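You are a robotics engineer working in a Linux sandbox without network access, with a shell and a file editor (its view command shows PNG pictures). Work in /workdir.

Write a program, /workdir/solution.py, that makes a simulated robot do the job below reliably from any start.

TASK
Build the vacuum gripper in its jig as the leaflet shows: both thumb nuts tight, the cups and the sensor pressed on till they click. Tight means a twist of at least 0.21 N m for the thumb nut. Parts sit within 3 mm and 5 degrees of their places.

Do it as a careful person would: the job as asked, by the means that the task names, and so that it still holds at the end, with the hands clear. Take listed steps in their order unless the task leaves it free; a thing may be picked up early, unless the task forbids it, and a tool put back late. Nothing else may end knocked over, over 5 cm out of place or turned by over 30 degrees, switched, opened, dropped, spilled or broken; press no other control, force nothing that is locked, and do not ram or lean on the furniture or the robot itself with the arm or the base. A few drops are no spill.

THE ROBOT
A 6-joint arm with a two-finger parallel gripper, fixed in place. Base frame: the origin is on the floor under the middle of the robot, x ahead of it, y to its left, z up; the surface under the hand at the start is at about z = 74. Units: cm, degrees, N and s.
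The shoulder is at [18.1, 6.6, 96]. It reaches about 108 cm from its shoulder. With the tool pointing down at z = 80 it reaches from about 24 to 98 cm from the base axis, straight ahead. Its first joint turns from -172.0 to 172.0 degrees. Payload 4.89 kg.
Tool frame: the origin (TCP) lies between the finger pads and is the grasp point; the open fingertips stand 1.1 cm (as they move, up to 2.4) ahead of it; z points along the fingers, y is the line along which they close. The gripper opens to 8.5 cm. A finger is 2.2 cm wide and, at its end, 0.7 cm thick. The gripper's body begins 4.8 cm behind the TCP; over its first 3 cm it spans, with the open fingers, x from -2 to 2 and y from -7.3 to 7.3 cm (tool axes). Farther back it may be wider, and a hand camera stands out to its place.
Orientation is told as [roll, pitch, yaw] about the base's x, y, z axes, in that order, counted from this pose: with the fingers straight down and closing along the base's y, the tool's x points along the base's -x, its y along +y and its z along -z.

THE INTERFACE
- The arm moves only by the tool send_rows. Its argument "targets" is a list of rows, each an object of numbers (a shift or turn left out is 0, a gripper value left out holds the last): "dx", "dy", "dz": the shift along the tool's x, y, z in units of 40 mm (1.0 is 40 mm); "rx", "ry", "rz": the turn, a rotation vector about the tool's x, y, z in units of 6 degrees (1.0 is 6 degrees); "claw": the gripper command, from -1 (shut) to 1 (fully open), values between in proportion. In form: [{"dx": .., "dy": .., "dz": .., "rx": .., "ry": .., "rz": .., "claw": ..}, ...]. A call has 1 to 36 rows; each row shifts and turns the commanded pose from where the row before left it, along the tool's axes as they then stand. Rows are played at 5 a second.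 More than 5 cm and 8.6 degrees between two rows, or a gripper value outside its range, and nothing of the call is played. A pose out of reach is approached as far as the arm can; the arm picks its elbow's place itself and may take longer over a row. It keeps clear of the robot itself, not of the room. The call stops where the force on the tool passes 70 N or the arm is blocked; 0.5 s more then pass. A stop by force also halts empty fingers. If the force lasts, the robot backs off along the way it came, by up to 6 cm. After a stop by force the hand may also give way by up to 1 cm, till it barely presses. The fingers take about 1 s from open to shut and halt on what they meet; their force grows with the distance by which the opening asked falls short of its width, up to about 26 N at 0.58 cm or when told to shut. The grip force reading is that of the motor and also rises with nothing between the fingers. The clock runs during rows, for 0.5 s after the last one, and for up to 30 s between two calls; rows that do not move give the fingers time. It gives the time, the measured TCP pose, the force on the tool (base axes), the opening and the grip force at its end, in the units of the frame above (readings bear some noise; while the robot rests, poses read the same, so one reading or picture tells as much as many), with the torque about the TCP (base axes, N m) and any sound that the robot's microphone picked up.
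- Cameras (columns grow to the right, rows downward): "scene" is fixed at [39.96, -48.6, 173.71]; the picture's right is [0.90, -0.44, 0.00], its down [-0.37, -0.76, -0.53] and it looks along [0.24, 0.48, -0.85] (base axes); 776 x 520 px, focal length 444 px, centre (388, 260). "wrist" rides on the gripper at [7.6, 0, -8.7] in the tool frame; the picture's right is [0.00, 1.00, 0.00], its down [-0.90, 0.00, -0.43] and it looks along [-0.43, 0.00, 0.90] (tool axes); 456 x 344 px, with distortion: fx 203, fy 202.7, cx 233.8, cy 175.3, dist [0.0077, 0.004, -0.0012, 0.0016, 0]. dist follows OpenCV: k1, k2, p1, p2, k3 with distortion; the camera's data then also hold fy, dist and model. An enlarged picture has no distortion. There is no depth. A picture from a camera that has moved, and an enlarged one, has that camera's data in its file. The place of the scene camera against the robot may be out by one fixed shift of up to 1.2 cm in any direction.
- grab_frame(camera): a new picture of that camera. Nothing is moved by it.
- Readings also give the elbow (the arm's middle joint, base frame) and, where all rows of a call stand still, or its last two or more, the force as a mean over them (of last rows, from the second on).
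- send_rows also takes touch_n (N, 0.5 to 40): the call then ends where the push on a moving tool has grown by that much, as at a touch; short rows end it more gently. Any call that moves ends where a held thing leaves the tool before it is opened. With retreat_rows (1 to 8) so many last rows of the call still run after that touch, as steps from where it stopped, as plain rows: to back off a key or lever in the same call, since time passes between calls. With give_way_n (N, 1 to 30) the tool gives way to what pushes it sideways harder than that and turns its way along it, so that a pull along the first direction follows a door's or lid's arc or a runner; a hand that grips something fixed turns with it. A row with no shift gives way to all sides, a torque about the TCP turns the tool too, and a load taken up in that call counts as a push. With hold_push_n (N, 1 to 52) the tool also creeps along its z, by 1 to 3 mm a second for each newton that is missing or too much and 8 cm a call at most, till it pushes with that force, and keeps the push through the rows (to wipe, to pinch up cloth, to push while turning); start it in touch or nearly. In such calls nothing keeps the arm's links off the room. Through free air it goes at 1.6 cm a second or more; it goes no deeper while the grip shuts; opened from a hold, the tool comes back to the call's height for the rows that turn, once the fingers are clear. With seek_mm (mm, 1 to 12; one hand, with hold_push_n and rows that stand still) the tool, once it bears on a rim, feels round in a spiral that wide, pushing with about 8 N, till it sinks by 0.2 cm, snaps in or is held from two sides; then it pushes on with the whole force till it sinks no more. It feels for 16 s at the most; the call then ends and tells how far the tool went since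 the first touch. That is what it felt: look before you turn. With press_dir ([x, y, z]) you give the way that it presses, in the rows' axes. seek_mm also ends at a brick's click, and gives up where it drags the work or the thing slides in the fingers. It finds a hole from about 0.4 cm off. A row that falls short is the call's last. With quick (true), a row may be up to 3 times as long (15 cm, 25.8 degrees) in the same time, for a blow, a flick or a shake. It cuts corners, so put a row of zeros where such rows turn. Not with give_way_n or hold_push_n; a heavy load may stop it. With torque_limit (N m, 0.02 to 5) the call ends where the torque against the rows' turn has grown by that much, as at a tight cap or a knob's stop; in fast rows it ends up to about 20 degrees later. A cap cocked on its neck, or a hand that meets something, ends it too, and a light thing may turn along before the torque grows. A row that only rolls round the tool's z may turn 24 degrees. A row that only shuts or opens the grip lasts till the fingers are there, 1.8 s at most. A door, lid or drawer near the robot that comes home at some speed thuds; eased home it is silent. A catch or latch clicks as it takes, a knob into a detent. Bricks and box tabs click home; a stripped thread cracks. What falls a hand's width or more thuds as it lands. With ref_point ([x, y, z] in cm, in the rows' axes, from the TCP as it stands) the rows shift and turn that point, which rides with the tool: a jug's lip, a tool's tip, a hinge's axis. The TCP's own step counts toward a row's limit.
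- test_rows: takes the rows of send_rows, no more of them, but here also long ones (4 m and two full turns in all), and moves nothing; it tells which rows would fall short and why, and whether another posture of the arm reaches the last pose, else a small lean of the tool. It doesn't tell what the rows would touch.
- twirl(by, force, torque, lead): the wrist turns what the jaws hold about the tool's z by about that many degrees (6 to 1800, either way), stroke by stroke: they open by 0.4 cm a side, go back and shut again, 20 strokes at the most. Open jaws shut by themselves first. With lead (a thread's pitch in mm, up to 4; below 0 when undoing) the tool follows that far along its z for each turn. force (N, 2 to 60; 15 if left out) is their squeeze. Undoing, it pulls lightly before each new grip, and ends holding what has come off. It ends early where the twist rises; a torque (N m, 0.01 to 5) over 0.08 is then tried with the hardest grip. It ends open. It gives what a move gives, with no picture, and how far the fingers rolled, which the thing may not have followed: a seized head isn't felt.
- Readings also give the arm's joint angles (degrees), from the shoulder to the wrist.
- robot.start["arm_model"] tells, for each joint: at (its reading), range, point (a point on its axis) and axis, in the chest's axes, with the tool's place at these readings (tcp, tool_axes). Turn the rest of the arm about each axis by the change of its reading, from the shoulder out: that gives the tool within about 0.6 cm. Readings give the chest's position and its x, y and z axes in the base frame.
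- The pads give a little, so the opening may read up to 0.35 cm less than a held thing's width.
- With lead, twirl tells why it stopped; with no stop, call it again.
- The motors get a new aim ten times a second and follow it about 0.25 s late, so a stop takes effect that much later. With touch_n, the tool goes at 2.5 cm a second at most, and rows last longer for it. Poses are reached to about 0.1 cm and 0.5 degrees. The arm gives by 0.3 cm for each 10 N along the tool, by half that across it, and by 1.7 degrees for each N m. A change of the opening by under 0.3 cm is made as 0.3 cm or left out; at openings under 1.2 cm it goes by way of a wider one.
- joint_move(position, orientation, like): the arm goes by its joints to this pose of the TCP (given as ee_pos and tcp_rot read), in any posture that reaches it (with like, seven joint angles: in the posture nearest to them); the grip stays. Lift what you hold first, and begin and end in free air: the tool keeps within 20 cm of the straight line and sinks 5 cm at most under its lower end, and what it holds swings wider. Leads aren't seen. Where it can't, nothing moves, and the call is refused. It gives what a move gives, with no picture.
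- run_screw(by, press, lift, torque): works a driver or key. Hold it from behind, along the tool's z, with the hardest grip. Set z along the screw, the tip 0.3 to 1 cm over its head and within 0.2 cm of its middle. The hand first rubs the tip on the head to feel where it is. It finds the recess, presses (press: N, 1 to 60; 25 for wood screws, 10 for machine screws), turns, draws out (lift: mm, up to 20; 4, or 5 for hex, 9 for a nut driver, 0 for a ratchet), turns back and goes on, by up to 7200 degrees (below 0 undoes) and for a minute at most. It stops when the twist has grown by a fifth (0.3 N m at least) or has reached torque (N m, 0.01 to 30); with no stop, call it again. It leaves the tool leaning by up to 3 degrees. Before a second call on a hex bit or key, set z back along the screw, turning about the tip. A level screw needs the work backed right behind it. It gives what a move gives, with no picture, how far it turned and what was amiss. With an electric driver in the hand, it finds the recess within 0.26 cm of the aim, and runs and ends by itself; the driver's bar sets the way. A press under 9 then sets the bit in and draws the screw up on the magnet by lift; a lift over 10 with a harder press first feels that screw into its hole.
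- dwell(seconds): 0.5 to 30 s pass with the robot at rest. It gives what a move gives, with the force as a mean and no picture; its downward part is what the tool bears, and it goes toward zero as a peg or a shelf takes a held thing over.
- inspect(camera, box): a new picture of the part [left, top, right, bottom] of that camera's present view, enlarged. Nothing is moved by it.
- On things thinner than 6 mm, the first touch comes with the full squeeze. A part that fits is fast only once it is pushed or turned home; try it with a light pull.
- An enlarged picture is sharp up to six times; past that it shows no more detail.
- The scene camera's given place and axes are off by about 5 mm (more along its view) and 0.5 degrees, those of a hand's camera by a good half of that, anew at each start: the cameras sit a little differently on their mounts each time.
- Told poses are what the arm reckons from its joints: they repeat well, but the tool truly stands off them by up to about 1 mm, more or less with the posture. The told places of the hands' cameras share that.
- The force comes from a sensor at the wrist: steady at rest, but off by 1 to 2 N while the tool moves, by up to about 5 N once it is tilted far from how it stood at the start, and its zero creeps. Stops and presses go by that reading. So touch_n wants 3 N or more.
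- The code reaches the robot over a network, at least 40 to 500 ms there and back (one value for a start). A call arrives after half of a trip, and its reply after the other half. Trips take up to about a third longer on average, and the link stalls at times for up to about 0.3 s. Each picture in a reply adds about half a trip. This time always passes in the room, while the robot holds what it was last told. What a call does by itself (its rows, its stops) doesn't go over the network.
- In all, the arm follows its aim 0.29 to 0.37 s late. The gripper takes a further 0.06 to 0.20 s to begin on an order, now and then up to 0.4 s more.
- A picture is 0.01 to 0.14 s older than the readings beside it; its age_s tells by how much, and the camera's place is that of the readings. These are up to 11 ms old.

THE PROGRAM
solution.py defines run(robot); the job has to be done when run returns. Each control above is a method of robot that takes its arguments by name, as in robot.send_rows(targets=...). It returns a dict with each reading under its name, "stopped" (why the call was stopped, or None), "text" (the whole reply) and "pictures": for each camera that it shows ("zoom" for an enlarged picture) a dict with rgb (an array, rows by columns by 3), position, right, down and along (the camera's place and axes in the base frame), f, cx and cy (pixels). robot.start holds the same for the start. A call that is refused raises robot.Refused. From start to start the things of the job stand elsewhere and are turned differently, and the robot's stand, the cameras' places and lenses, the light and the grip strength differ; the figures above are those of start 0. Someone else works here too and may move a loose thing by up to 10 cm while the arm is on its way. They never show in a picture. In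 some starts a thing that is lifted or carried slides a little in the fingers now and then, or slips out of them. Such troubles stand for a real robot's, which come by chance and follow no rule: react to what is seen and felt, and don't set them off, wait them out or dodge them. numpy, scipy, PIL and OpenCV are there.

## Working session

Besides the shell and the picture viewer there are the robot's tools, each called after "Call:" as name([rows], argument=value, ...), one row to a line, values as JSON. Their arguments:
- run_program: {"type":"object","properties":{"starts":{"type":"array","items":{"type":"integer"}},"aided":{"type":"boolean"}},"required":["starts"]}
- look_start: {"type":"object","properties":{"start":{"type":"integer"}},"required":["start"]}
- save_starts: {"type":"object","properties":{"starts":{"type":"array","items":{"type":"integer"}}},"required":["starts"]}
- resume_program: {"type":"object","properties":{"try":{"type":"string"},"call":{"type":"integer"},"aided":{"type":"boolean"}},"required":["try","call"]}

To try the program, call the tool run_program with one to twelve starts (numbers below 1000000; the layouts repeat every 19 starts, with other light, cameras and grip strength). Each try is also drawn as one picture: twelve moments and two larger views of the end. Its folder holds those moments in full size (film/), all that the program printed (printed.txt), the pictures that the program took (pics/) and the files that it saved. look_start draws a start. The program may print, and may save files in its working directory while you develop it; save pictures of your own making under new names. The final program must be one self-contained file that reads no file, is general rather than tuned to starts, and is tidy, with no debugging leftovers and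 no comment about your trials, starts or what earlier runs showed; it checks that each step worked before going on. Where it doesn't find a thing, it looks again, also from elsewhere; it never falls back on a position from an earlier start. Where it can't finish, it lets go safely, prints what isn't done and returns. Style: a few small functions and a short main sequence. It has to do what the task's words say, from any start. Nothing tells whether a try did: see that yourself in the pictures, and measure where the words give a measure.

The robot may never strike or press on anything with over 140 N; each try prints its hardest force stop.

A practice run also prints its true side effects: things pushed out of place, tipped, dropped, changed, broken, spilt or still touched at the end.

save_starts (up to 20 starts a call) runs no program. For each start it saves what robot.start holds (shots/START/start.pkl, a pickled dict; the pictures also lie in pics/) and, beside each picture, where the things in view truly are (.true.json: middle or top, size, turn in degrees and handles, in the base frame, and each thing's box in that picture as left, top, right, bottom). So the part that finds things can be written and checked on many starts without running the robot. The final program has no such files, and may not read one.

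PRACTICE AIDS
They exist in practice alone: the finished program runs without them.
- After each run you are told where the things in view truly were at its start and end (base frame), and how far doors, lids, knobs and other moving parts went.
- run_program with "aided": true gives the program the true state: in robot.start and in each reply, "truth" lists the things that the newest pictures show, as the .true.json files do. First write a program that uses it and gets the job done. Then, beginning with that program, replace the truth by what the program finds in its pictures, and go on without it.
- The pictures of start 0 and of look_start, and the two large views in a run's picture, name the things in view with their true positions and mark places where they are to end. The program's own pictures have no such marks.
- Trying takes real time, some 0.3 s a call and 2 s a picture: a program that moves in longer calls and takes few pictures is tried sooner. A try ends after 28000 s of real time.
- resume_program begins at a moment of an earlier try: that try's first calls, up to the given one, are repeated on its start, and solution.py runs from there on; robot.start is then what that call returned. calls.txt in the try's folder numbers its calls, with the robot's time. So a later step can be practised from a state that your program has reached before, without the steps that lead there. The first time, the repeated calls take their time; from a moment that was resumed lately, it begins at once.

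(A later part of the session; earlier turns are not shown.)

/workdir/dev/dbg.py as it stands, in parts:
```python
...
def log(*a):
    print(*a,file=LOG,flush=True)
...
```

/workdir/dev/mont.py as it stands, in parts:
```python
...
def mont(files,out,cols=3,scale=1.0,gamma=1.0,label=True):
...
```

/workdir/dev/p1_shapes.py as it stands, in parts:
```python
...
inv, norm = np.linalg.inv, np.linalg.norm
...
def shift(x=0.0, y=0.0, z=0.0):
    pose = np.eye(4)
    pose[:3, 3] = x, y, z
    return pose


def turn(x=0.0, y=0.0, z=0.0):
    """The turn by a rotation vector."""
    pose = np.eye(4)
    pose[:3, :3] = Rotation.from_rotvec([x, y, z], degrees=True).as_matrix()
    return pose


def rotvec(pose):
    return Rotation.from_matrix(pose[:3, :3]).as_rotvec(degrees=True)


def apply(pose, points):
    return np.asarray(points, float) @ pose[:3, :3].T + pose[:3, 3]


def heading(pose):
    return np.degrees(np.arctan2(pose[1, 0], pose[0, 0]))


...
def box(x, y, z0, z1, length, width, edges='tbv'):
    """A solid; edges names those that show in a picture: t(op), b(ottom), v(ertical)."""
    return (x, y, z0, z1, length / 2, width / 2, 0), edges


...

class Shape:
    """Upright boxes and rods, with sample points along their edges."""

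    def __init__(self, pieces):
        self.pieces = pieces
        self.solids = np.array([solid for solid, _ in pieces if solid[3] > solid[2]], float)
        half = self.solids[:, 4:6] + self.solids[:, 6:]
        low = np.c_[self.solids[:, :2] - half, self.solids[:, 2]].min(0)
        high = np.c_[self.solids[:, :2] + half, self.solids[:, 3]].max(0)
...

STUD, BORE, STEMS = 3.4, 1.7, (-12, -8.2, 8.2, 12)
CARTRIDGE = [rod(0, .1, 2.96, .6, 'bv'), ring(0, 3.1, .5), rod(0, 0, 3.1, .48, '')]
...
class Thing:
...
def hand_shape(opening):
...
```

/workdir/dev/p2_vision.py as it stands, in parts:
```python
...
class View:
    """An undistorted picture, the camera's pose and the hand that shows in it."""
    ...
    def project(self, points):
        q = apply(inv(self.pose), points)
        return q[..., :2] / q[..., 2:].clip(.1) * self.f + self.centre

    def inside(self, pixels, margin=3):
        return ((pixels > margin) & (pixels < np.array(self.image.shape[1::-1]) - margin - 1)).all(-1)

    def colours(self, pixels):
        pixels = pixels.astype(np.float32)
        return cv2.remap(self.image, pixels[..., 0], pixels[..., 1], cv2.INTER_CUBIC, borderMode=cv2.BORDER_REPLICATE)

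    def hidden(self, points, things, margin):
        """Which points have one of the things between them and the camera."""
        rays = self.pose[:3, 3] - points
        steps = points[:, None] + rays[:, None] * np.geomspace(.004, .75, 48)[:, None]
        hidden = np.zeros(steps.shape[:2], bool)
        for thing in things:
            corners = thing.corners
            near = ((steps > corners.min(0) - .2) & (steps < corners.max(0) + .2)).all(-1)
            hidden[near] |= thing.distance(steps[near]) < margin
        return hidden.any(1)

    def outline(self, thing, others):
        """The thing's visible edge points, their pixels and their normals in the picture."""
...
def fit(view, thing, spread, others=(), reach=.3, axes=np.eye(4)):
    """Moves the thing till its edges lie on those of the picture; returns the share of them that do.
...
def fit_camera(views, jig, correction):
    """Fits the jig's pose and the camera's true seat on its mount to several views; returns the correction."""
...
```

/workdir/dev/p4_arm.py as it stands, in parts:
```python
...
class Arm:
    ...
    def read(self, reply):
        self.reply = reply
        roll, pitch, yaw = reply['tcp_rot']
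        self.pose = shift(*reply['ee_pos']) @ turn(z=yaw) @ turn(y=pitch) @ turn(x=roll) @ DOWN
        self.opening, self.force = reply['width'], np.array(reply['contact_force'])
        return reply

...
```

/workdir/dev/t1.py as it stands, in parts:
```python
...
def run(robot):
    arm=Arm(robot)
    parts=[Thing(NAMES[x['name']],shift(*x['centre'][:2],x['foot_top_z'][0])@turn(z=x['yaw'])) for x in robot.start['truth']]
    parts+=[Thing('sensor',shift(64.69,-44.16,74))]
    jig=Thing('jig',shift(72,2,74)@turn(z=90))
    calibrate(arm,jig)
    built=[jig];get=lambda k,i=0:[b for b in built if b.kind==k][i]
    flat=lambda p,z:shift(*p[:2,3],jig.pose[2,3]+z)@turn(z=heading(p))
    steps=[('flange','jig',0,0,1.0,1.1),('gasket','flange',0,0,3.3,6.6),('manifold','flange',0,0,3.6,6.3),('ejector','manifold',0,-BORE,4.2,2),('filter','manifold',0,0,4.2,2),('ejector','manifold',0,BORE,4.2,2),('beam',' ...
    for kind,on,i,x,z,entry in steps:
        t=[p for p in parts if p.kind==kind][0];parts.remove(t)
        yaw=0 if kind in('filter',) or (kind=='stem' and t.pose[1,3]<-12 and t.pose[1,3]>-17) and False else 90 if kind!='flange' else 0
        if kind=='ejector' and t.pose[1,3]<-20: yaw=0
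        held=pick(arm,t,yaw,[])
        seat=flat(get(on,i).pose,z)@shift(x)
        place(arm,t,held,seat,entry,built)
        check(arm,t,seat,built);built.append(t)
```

View /workdir/tmp/v.png

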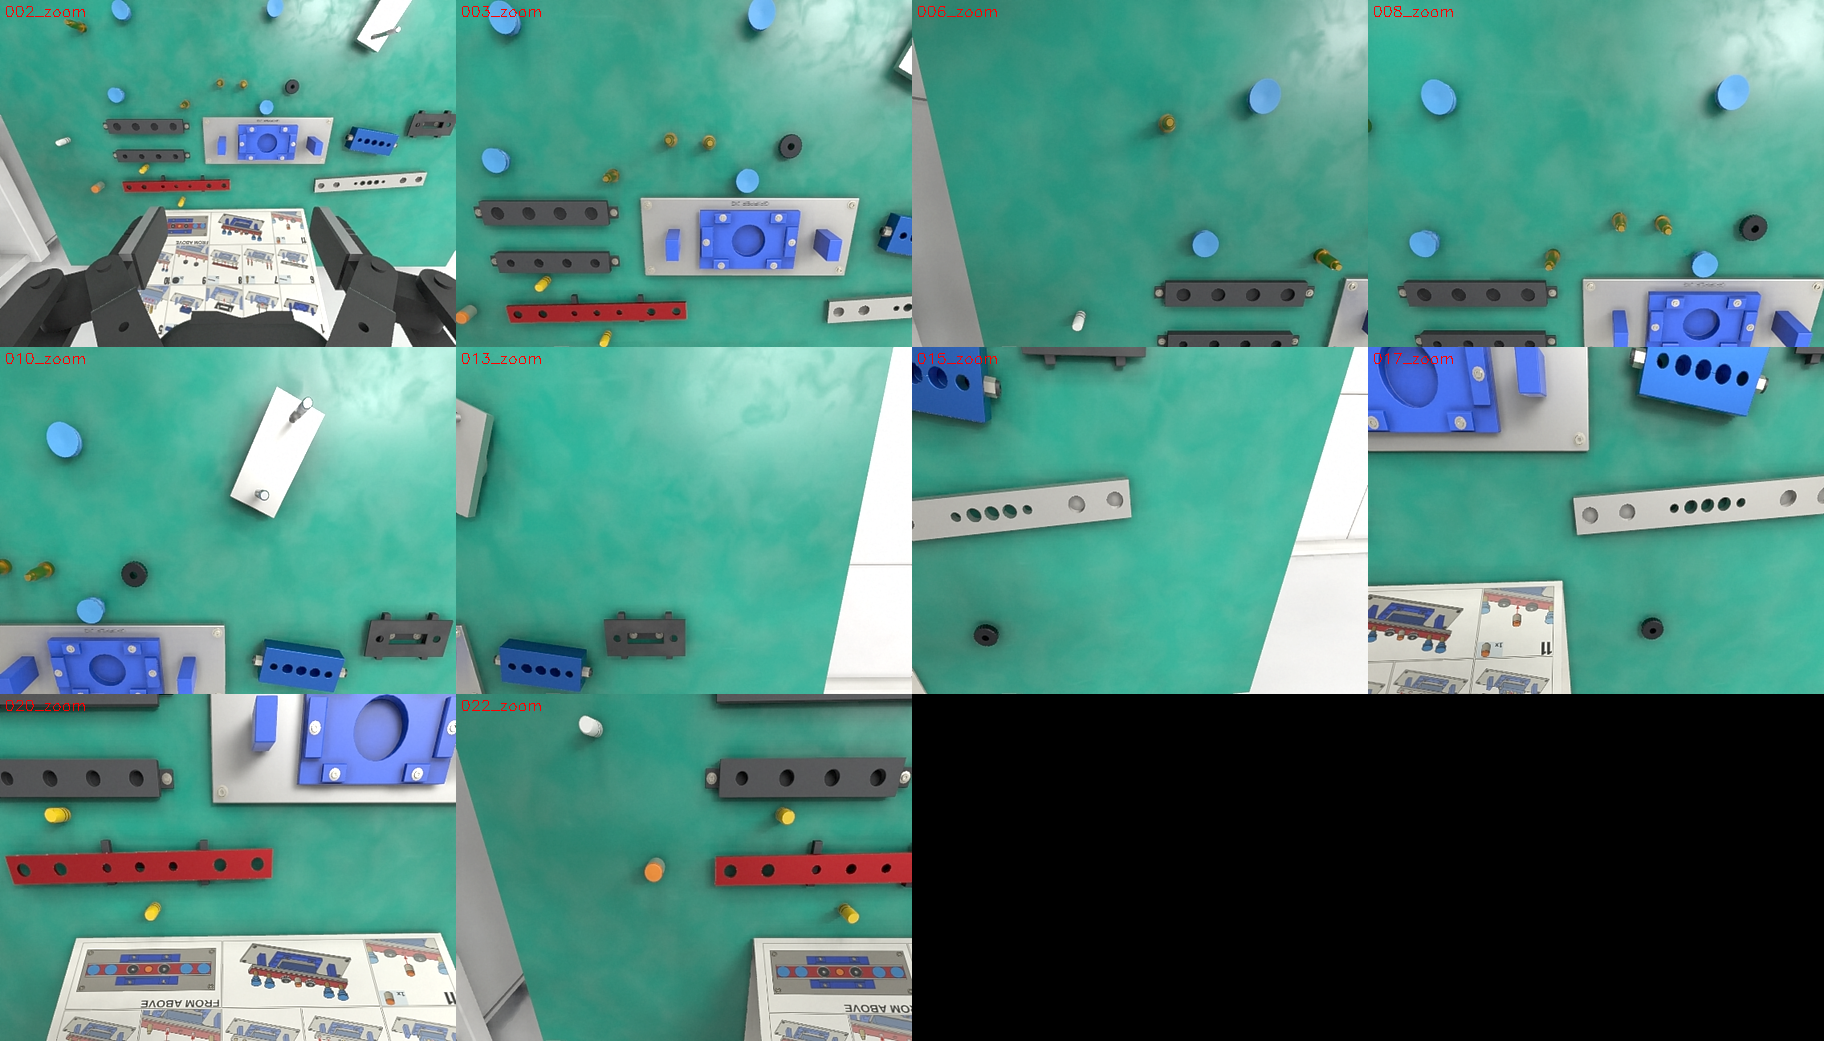

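```bash
cd /workdir && cat > dev/data.py <<'E'
import pickle,glob,re,numpy as np
def load():
    out={}
    for f in sorted(glob.glob('/workdir/runs/009_*/log.pkl')+glob.glob('/workdir/runs/010_*/log.pkl')):
        out[int(re.search(r'start(\d+)',f).group(1))]=pickle.load(open(f,'rb'))
    return dict(sorted(out.items()))
E
python3 - <<'E'
import sys;sys.path.insert(0,'dev')
import data,mont,cv2
A=data.load()
ims=[]
for k,d in A.items():
    im=d['D'][0]['pic']['rgb'][:260,:,::-1].copy();cv2.putText(im,str(k),(4,18),0,.6,(0,0,255),2);ims.append(im)
mont.mont(ims,'tmp/v.png',4,1,1)
E
```

```text
(no output)
```

View /workdir/tmp/v.png

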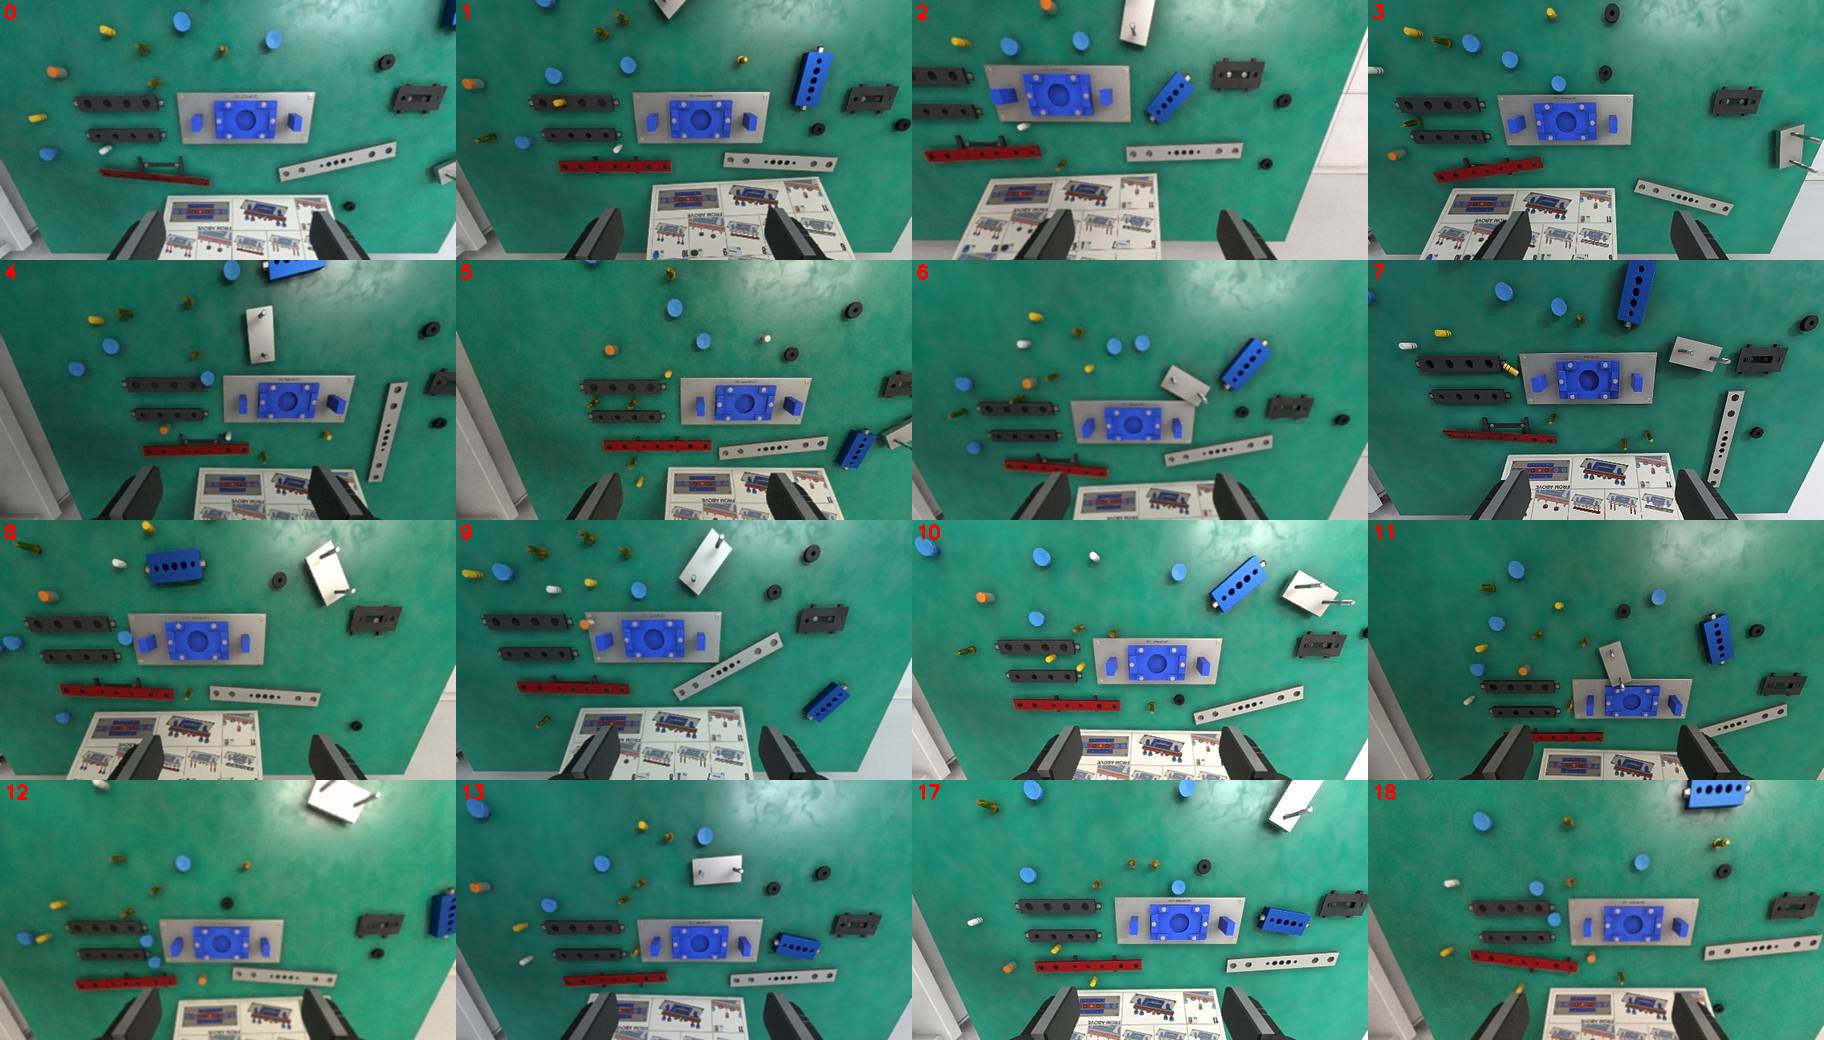

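```bash
cd /workdir && python3 - <<'E'
s=open('dev/p1_shapes.py').read()
a=s.index('class Shape:');b=s.index('STUD, BORE')
new='''def rim(solid, spacing):
    """Points all round a solid's ground plan, the first one again at the end."""
    x, y, _, _, hx, hy, r = solid
    if r:
        angles = np.linspace(0, 2 * np.pi, int(np.clip(2 * np.pi * r / spacing, 12, 48)) + 1)
        return np.c_[x + r * np.cos(angles), y + r * np.sin(angles)]
    corners = np.array([[-hx, -hy], [hx, -hy], [hx, hy], [-hx, hy], [-hx, -hy]]) + [x, y]
    return np.vstack([line(a, b, spacing)[:-1] for a, b in zip(corners, corners[1:])] + [corners[0]])


def line(a, b, spacing):
    return np.linspace(a, b, int(norm(np.subtract(a, b)) / spacing) + 2)


def at_levels(plan, levels):
    return np.vstack([np.c_[plan, np.full(len(plan), z)] for z in levels])


class Shape:
    """Upright boxes and rods."""

    def __init__(self, pieces):
        self.pieces = pieces
        self.solids = np.array([solid for solid, _ in pieces if solid[3] > solid[2]], float)
        self.hulls = [at_levels(rim(s, .4 if s[6] else 99), s[2:4]) for s in self.solids]
        self.wires = np.vstack([at_levels(rim(s, .7), s[2:4]) for s in self.solids] +
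                               [at_levels(rim(s, 99), line(s[2], s[3], .7)) for s in self.solids])
        low, high = self.wires.min(0), self.wires.max(0)
        self.corners = np.array(list(itertools.product(*zip(low, high))))
        self.middle, self.size = (low + high) / 2, high - low

    def distance(self, points):
        """How far each point is outside the shape; negative inside."""
        s, p = self.solids, points[..., None, :]
        qx, qy = abs(p[..., 0] - s[:, 0]) - s[:, 4], abs(p[..., 1] - s[:, 1]) - s[:, 5]
        flat = np.hypot(qx.clip(0), qy.clip(0)) + np.maximum(qx, qy).clip(max=0) - s[:, 6]
        return np.maximum(flat, np.maximum(s[:, 2] - p[..., 2], p[..., 2] - s[:, 3])).min(-1)

    def edges(self, eye, spacing):
        """Points on the edges and on the outline as seen from the eye, and their tangents."""
        lines = []
        for solid, which in self.pieces:
            x, y, z0, z1, _, _, r = solid
            lines += [at_levels(rim(solid, spacing), [z]) for z, letter in ((z1, 't'), (z0, 'b')) if letter in which]
            posts = rim(solid, 99)[:4]
            if r:
                aside = np.arccos(min(1, r / np.hypot(eye[0] - x, eye[1] - y)))
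                angles = np.arctan2(eye[1] - y, eye[0] - x) + np.array([-aside, aside])
                posts = np.c_[x + r * np.cos(angles), y + r * np.sin(angles)]
            lines += [line((*post, z0), (*post, z1), spacing) for post in posts if 'v' in which]
        starts, ends = np.vstack([points[:-1] for points in lines]), np.vstack([points[1:] for points in lines])
        return (starts + ends) / 2, (ends - starts) / norm(ends - starts, axis=1)[:, None]


'''
s=s[:a]+new+s[b:]
s=s.replace('''        angles = np.linspace(0, 2 * np.pi, int(np.clip(2 * np.pi * r / spacing, 12, 48)) + 1)
        return np.c_[x + r * np.cos(angles), y + r * np.sin(angles)]
''','''        angles = np.linspace(0, 2 * np.pi, 4 * int(np.clip(1.6 * r / spacing, 4, 12)) + 1)
        return np.c_[x + r * np.cos(angles), y + r * np.sin(angles)]
''')
open('dev/p1_shapes.py','w').write(s)
s=open('dev/p2_vision.py').read()
s=s.replace('''    def hidden(self''','''    def silhouette(self, things):
        mask = np.zeros(self.image.shape[:2], np.uint8)
        for thing in things:
            for hull in thing.shape.hulls:
                pixels = self.project(apply(thing.pose, hull)).clip(-4000, 4000)
                cv2.fillConvexPoly(mask, cv2.convexHull(np.round(pixels * 8).astype(np.int32)), 1, shift=3)
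        return mask

    def hidden(self''')
open('dev/p2_vision.py','w').write(s)
E
cat >> dev/data.py <<'E'
NAMES={'arm flange':'flange','flat gasket':'gasket','vacuum manifold':'manifold','gripper beam':'beam','keeper strip':'keeper','ejector cartridge':'ejector','filter cartridge':'filter','cup stem':'stem','thumb nut':'nut','suction cup':'cup','part sensor':'sensor'}
def truth(d):
    T=[]
    for x in d['truth']+[x for v in d['D'] for x in (v['truth'] or [])]:
        if not any(y['name']==x['name'] and np.linalg.norm(np.subtract(y['centre'],x['centre']))<1 for y in T): T.append(x)
    return T
E
cat > tmp/col.py <<'E'
import sys;sys.path.insert(0,'dev')
import data
exec(open('dev/p1_shapes.py').read()+open('dev/p2_vision.py').read())
import matplotlib;matplotlib.use('Agg');import matplotlib.pyplot as plt
A=data.load();S={}
rng=np.random.default_rng(0)
for k,d in A.items():
    T=data.truth(d);print(k,len(T),end='; ')
    parts=[Thing(data.NAMES[x['name']],shift(*x['centre'][:2],x['foot_top_z'][0])@turn(z=x['yaw'])) for x in T if x['tilt']<5]
    for v in d['D'][1:]:
        V=View(v['pic'],np.eye(4),Thing('hand',v['pose'],hand_shape(8.5)))
        im=V.image
        green=(im[...,1]>1.5*im[...,0])&(im[...,1]>im[...,2])
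        tab=np.median(im[green],0);S.setdefault('tab',[]).append(tab[None])
        for t in parts:
            old=t.pose.copy()
            if not V.inside(V.project(t.corners)).all(): continue
            fit(V,t,[.5,.5,.01,.01,.01,1],[],.5)
            m=cv2.erode(V.silhouette([t]),np.ones((3,3)))>0;t.pose=old
            if m.sum()>10:
                p=im[m][rng.integers(0,m.sum(),40)];S.setdefault(t.kind,[]).append(p/tab[1])
import pickle;pickle.dump(S,open('tmp/col.pkl','wb'))
print(np.percentile(np.vstack(S['tab']),[1,10,50,90,99],axis=0))
fig,ax=plt.subplots(4,6,figsize=(18,11))
for i,k in enumerate([k for k in S if k!='tab']):
    p=np.vstack(S[k]).clip(.01);c=(p/2).clip(0,1)**.7
    a=ax.flat[2*i];a.scatter(np.log(p[:,0]/p[:,1]),np.log(p[:,2]/p[:,1]),c=c,s=2);a.set_xlim(-2.5,2);a.set_ylim(-2.5,1.5);a.set_title(k);a.grid()
    a=ax.flat[2*i+1];a.scatter(np.log(p[:,0]/p[:,1]),np.log(p[:,1]),c=c,s=2);a.set_xlim(-2.5,2);a.set_ylim(-2.5,1.2);a.grid()
plt.tight_layout();plt.savefig('tmp/v.png',dpi=90)
E
python3 tmp/col.py
```

```text
Traceback (most recent call last):
  File "/workdir/tmp/col.py", line 4, in <module>
    import matplotlib;matplotlib.use('Agg');import matplotlib.pyplot as plt
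    ^^^^^^^^^^^^^^^^^
ModuleNotFoundError: No module named 'matplotlib'
```

```bash
cd /workdir && python3 - <<'E'
s=open('tmp/col.py').read()
s=s.replace("import matplotlib;matplotlib.use('Agg');import matplotlib.pyplot as plt\n","")
s=s[:s.index('fig,ax')]
s=s.replace("tab=np.median(im[green],0);S.setdefault('tab',[]).append(tab[None])","tab=np.median(im[green],0);S.setdefault('tab',[]).append(tab[None]);bg=im[cv2.erode(green.astype(np.uint8),np.ones((9,9)))>0];S.setdefault('table',[]).append(bg[rng.integers(0,len(bg),60)]/tab[1])")
open('tmp/col.py','w').write(s)
E
cat > tmp/plot.py <<'E'
import pickle,numpy as np,cv2,sys
sys.path.insert(0,'dev');import mont
S=pickle.load(open('tmp/col.pkl','rb'));ims=[]
for k in [k for k in S if k!='tab']:
    p=np.vstack(S[k]).clip(.01);c=((p/2).clip(0,1)**.7*255)[:,::-1]
    for yy,lo,hi in((np.log(p[:,2]/p[:,1]),-2.5,1.5),(np.log(p[:,1]),-2.5,1.5)):
        im=np.full((280,300,3),235,np.uint8)
        X=lambda x:((x+3)/5*300).astype(int);Y=lambda y:((hi-y)/(hi-lo)*280).astype(int)
        for g in np.arange(-3,2.1,.5): cv2.line(im,(int(X(g)),0),(int(X(g)),280),(120,)*3 if g==0 else (205,)*3);cv2.line(im,(0,int(Y(g))),(300,int(Y(g))),(120,)*3 if g==0 else (205,)*3)
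        for x,y,cc in zip(X(np.log(p[:,0]/p[:,1])),Y(yy),c): cv2.circle(im,(int(x),int(y)),1,(cc*.8).tolist(),-1)
        cv2.putText(im,k,(4,16),0,.5,(0,0,0),1);cv2.rectangle(im,(0,0),(299,279),(0,0,0));ims.append(im)
mont.mont(ims,'tmp/v.png',6)
E
time python3 tmp/col.py; python3 tmp/plot.py
```

```text
0 16; 1 16; 2 16; 3 16; 4 16; 5 16; 6 16; 7 16; 8 16; 9 16; 10 16; 11 16; 12 16; 13 16; 17 16; 18 16; [[ 26.35659235  87.29758553  68.68633781]
 [ 29.95399494  97.33382416  80.02976608]
 [ 37.46374893 116.80256653  95.07738876]
 [ 46.86147995 142.211586   116.6432869 ]
 [ 51.30964428 162.18542297 136.38413956]]
real	0m8.589s
user	0m8.658s
sys	0m0.116s
```

View /workdir/tmp/v.png

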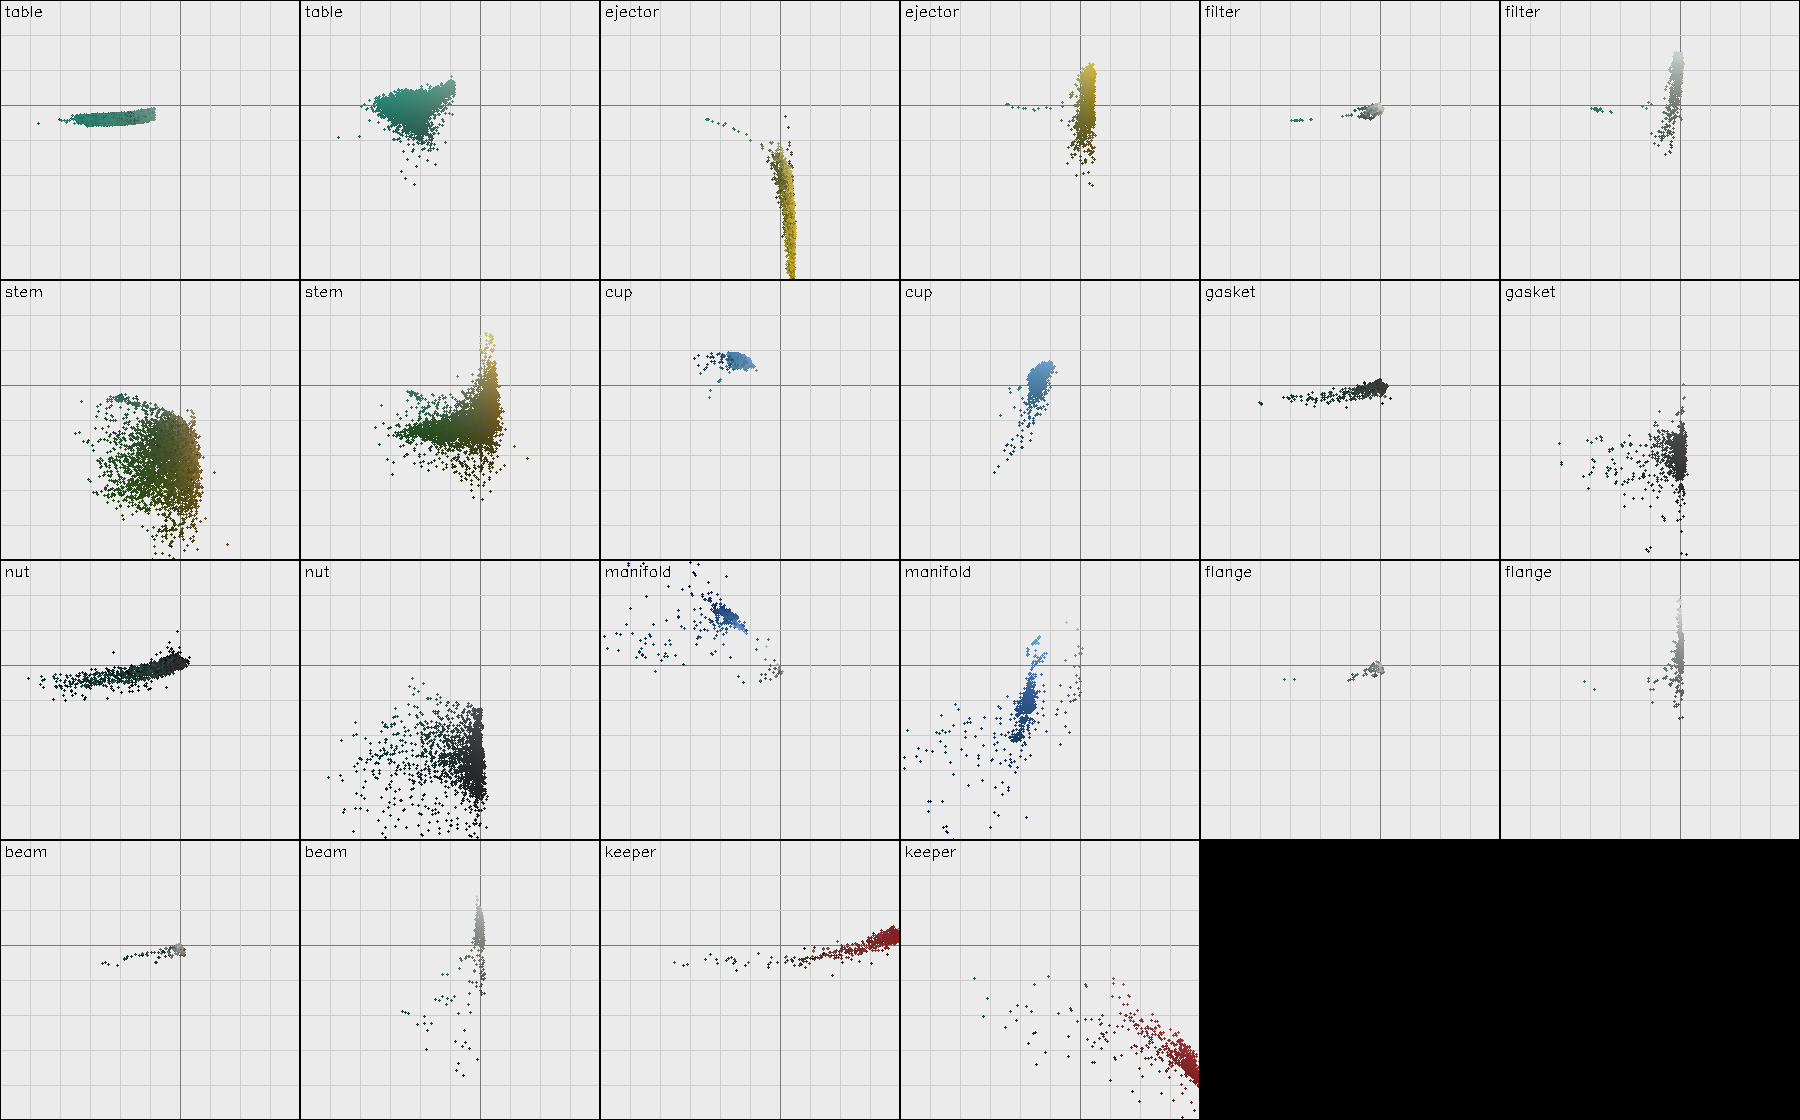

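```bash
cd /workdir && cat > tmp/fx.py <<'E'
import sys;sys.path.insert(0,'dev')
import data,mont,pickle
exec(open('dev/p1_shapes.py').read()+open('dev/p2_vision.py').read())
A=data.load();C={}
for k,d in A.items():
    g=[x for x in d['truth'] if x['name']=='flat gasket'][0]['centre']
    nom=np.array([round((g[0]-3)/5)*5+8,round((g[1]-3.5)/5)*5+3.5-35])
    Vs=[View(v['pic'],np.eye(4),Thing('hand',v['pose'],hand_shape(8.5))) for v in d['D']]
    V=Vs[0];jig=Thing('jig',shift(*nom,74)@turn(z=90))
    lg=np.log(V.image.clip(0)+3);m=((lg[...,2]-lg[...,1]>.55)&(lg[...,0]-lg[...,1]>-.42)).astype(np.uint8)
    n,lab,st,cen=cv2.connectedComponentsWithStats(cv2.morphologyEx(m,cv2.MORPH_CLOSE,np.ones((3,3))));i=1+st[1:,4].argmax()
    ray=V.pose[:3,:3]@np.r_[(cen[i]-V.centre)/V.f,1];p=V.pose[:3,3]+ray*(75.8-V.pose[2,3])/ray[2]
    jig.pose[:2,3]=p[:2];s=fit(V,jig,[2,2,.01,.01,.01,5],reach=1)
    corr=fit_camera(Vs,jig,np.eye(4))
    print(k,nom,np.round(jig.pose[:3,3]-[*nom,74],2),round(heading(jig.pose),1),round(s,2),np.round(corr[:3,3],2),np.round(rotvec(corr),2))
    C[k]=(nom,jig.pose,corr)
pickle.dump(C,open('tmp/cal.pkl','wb'))
def ortho(V,x0,x1,y0,y1,z,s):
    Y,X=np.meshgrid(np.arange(y0,y1,1/s),np.arange(x0,x1,1/s));P=np.stack([X,Y,0*X+z],-1)
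    px=V.project(P);im=V.colours(px).clip(0,255)*V.inside(px)[...,None];return ((im/255)**.7*255)[...,::-1].astype(np.uint8)
ims=[]
for k,vi,box_,z in((0,9,(-10,20,-42,-10),75),(7,9,(-10,20,-42,-10),75),(0,8,(-10,20,-42,-10),75),(2,5,(-20,10,20,52),75),(0,8,(5,35,-26,6),74),(0,7,(5,35,-2,30),74)):
    nom,jp,corr=C[k];v=A[k]['D'][vi];V=View(v['pic'],corr,None);s=18
    im=np.ascontiguousarray(ortho(V,nom[0]+box_[0],nom[0]+box_[1],nom[1]+box_[2],nom[1]+box_[3],z,s))
    for x in range(box_[0],box_[1]):
        cv2.line(im,(0,(x-box_[0])*s),(8 if x%5 else 999,(x-box_[0])*s),(0,255,255),1)
        if x%5==0: cv2.putText(im,str(x),(10,(x-box_[0])*s-2),0,.4,(0,0,255))
    for y in range(box_[2],box_[3]):
        cv2.line(im,((y-box_[2])*s,0),((y-box_[2])*s,8 if y%5 else 999),(0,255,255),1)
        if y%5==0: cv2.putText(im,str(y),((y-box_[2])*s+2,20),0,.4,(0,0,255))
    ims.append(im)
mont.mont(ims,'tmp/v.png',3)
E
time python3 tmp/fx.py
```

```text
0 [73.   3.5] [-1.02  0.01  0.13] 90.1 0.58 [ 0.01 -0.   -0.03] [-0.02 -0.55  0.1 ]
1 [73.   3.5] [-1.06  0.19 -0.16] 90.1 0.58 [ 0.    0.01 -0.02] [-0.05  0.02  0.13]
2 [ 68.  -16.5] [-1.03 -1.34 -0.04] 90.0 0.94 [ 0.08  0.01 -0.08] [-0.05  0.24 -0.26]
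3 [73.  -6.5] [-0.75 -1.5  -0.15] 90.1 0.95 [ 0.01  0.03 -0.07] [ 0.15 -0.09  0.2 ]
4 [78.  13.5] [-2.38 -1.53  0.39] 90.2 0.59 [ 0.04  0.13 -0.18] [ 0.08 -0.02 -0.06]
5 [78.  13.5] [-0.98 -1.2   0.2 ] 90.1 0.94 [ 0.02  0.05 -0.06] [ 0.2   0.   -0.02]
6 [83.  -1.5] [-1.52 -1.86  0.08] 90.0 0.85 [-0.02 -0.41 -0.35] [ 0.47 -0.21 -0.09]
7 [73.  -1.5] [-1.19 -1.25  0.13] 90.0 0.96 [ 0.11 -0.13 -0.06] [0.02 0.05 0.19]
8 [73.  -6.5] [-0.81 -1.32  0.28] 89.9 0.92 [ 0.02 -0.03  0.05] [0.08 0.14 0.14]
9 [73.  -6.5] [-0.91 -1.45 -0.32] 90.0 0.94 [-0.   -0.02 -0.03] [-0.37  0.06  0.12]
10 [78.   3.5] [-0.89 -0.87  0.05] 90.0 0.6 [-0.01  0.27 -0.52] [ 0.31 -0.39 -0.04]
11 [88.   8.5] [-1.04 -1.36 -0.08] 90.0 0.93 [0.   0.27 0.14] [ 0.22 -0.1  -0.  ]
12 [83.  -1.5] [-1.2  -1.67  0.03] 90.1 0.87 [ 0.05  0.06 -0.41] [ 0.33 -0.09 -0.18]
13 [83.   3.5] [-1.13 -1.49 -0.04] 90.0 0.89 [-0.05 -0.2   0.18] [-0.08  0.08  0.07]
17 [78.   8.5] [-1.38 -0.5   0.58] 89.9 0.39 [ 0.09  0.58 -0.69] [0.83 0.51 0.05]
18 [78.   8.5] [-1.02 -1.49  0.07] 90.0 0.93 [ 0.1  -0.02 -0.06] [ 0.27 -0.06  0.07]
real	0m14.001s
user	0m13.838s
sys	0m0.323s
```

View /workdir/tmp/v.png

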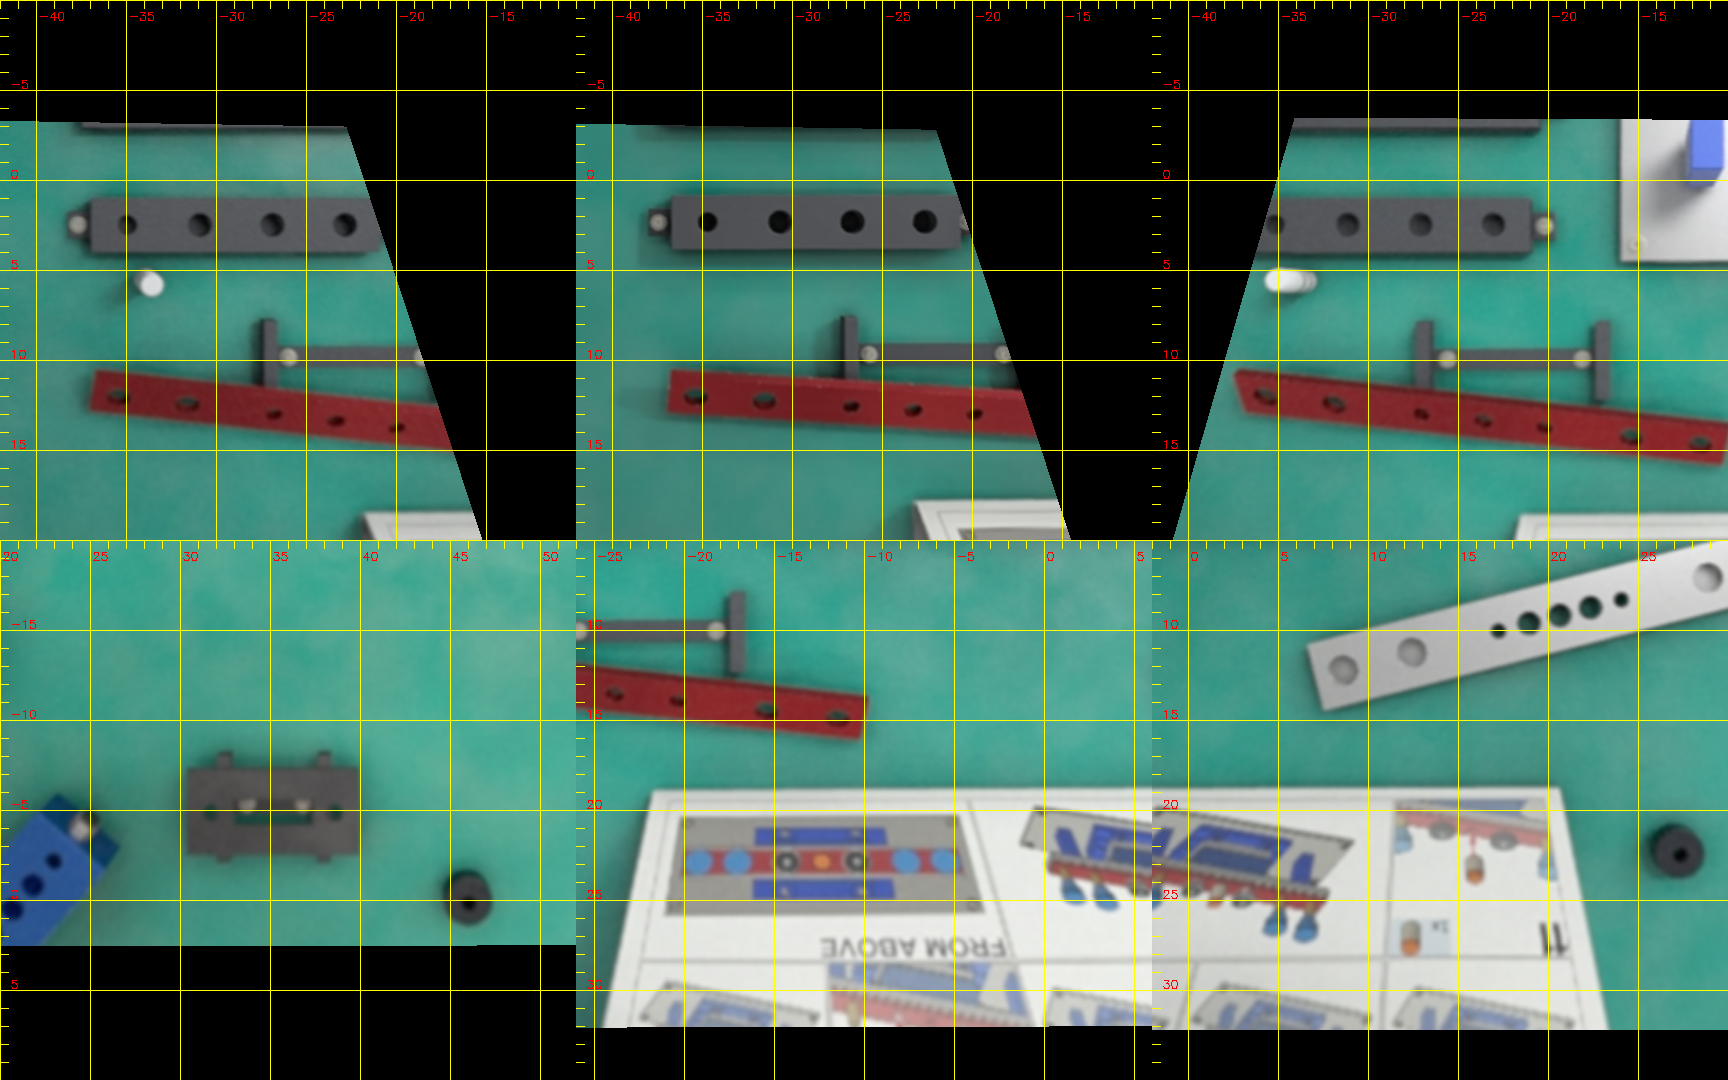

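```bash
cd /workdir && cat > tmp/lf.py <<'E'
import sys;sys.path.insert(0,'dev')
import data,mont,pickle
exec(open('dev/p1_shapes.py').read()+open('dev/p2_vision.py').read())
from scipy.optimize import least_squares
for st,px in((1,[[5,180],[211,62],[293,188],[127,346]]),(2,[[446,84],[625,144],[561,296],[399,215]]),(0,[[498,94],[610,211],[522,296],[437,183]])):
    s=pickle.load(open(f'shots/{st}/start.pkl','rb'));V=View(s['pictures']['scene'],np.eye(4),None)
    def pts(q): return apply(shift(q[0],q[1],74.2)@turn(z=q[2])@turn(y=-q[3]),[[q[4],21,0],[q[4],-21,0],[0,-21,0],[0,21,0]])
    r=least_squares(lambda q:(V.project(pts(q))-px).ravel(),[90,0,0,60,30]);print(st,r.x.round(1),r.fun.round(1))
A=data.load();C=pickle.load(open('tmp/cal.pkl','rb'));ims=[]
BENCH=Shape([box(-27.5,-3.4,0,1.2,16,3),box(-27.5,3.7,0,1.2,16,3.4),*[box(-20.5+x,-11,0,1,.8,4.5) for x in(-5,5)],box(-20.5,-11,0,.3,10,1.2),*[box(36.5+x,4,0,1,.8,6.2) for x in(-2.8,2.8)]])
for k,d in A.items():
    nom=C[k][0]
    Vs=[View(v['pic'],np.eye(4),Thing('hand',v['pose'],hand_shape(8.5))) for v in d['D']]
    jig=Thing('jig',shift(*(nom+[-1,-1.5]),74)@turn(z=90));corr=fit_camera(Vs,jig,np.eye(4));C[k]=(nom,jig.pose,corr)
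    leaf=Thing('leaf',shift(*(nom+[18.5,-.5]),74.1)@turn(y=-58),Shape([box(14.85,0,-.2,0,29.7,42,'t')]))
    for it in range(2):
      for V in (Vs[7],Vs[8]): s=fit(V,leaf,[1,1,.01,.01,.01,2],[],1.2)
    print(k,(jig.pose[:3,3]-[*nom,74]).round(2),corr[:3,3].round(2),rotvec(corr).round(2),(leaf.pose[:3,3]-jig.pose[:3,3]).round(1),round(heading(leaf.pose),1),round(s,2))
    if k in(0,7):
        for V in (Vs[1],Vs[2],Vs[8]):
            im=cv2.resize(((V.image[:,:,::-1].clip(0,255)/255)**.7*255).astype(np.uint8),None,fx=1.4,fy=1.4)
            for t in(leaf,Thing('b',jig.pose,BENCH)):
                for u in V.outline(t,[])[1]: cv2.circle(im,tuple(np.round((u+.5)*1.4-.5).astype(int).tolist()),0,(0,0,255),-1)
            ims.append(im)
pickle.dump(C,open('tmp/cal.pkl','wb'))
mont.mont(ims,'tmp/v.png',3)
E
time python3 tmp/lf.py
```

```text
1 [90.8 10.8  2.3 60.7 29.7] [ 2.8 -3.8 -2.2  3.4 -5.4 15.7  3.1 -6.3]
2 [ 87.3 -19.4   4.9  62.6  29.8] [-1.6 -0.2  2.2  0.6 -0.7  0.2 -0.1 -1.8]
0 [93.   4.2  0.3 60.8 30. ] [-0.4  0.6  0.3 -0.6 -0.8 -0.1  1.   0.5]
0 [-1.   -1.45  0.15] [-0.    0.05 -0.05] [ 0.02 -0.53  0.13] [19.8  0.7 -0.1] 0.2 1.0
1 [-1.05 -1.28 -0.12] [ 0.01  0.01 -0.  ] [-0.07  0.07  0.14] [19.6  1.8  0.2] -1.5 0.27
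2 [-1.02 -1.34 -0.04] [ 0.08  0.02 -0.08] [-0.05  0.24 -0.26] [19.3 -0.6  0.1] 2.4 1.0
3 [-0.76 -1.5  -0.15] [ 0.01  0.03 -0.07] [ 0.15 -0.09  0.2 ] [19.   1.   0.3] -1.5 0.54
4 [-1.51 -1.44  0.13] [ 0.08 -0.09 -0.04] [0.16 0.01 0.01] [19.3 -0.6 -0. ] -0.9 1.0
5 [-0.98 -1.2   0.2 ] [ 0.02  0.05 -0.06] [ 0.19  0.   -0.02] [19.1  1.3 -0.1] 3.0 0.47
6 [-1.52 -1.86  0.09] [-0.02 -0.41 -0.35] [ 0.48 -0.2  -0.09] [19.8  1.2  0. ] -1.9 0.37
7 [-1.2  -1.25  0.13] [ 0.11 -0.13 -0.07] [0.02 0.05 0.19] [19.2  0.7 -0. ] 0.4 0.89
8 [-0.81 -1.32  0.27] [ 0.02 -0.03  0.05] [0.08 0.14 0.13] [18.1  1.2 -0.2] 0.5 0.85
9 [-0.91 -1.45 -0.32] [-0.   -0.02 -0.02] [-0.37  0.06  0.12] [19.1 -0.2  0.4] 0.3 0.81
10 [-0.88 -1.3  -0.04] [ 0.05  0.24 -0.42] [ 0.31 -0.27 -0.05] [19.5  1.   0.1] -0.7 0.79
11 [-1.04 -1.36 -0.08] [-0.    0.27  0.14] [ 0.22 -0.1  -0.  ] [19.8  0.4  0.2] 0.7 0.51
12 [-1.21 -1.67  0.03] [ 0.05  0.05 -0.41] [ 0.33 -0.09 -0.18] [19.1 -0.1  0.1] 2.4 0.46
13 [-1.13 -1.48 -0.04] [-0.05 -0.21  0.19] [-0.08  0.08  0.07] [19.5  1.   0.1] -0.2 0.49
17 [-1.   -1.42  0.1 ] [-0.03  0.36 -0.12] [ 0.43 -0.28 -0.06] [19.   1.2  0. ] 0.9 0.81
18 [-1.03 -1.5   0.07] [ 0.1  -0.03 -0.07] [ 0.28 -0.06  0.08] [19.  -0.8  0. ] 2.9 0.62
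real	0m12.503s
user	0m12.479s
sys	0m0.204s
```

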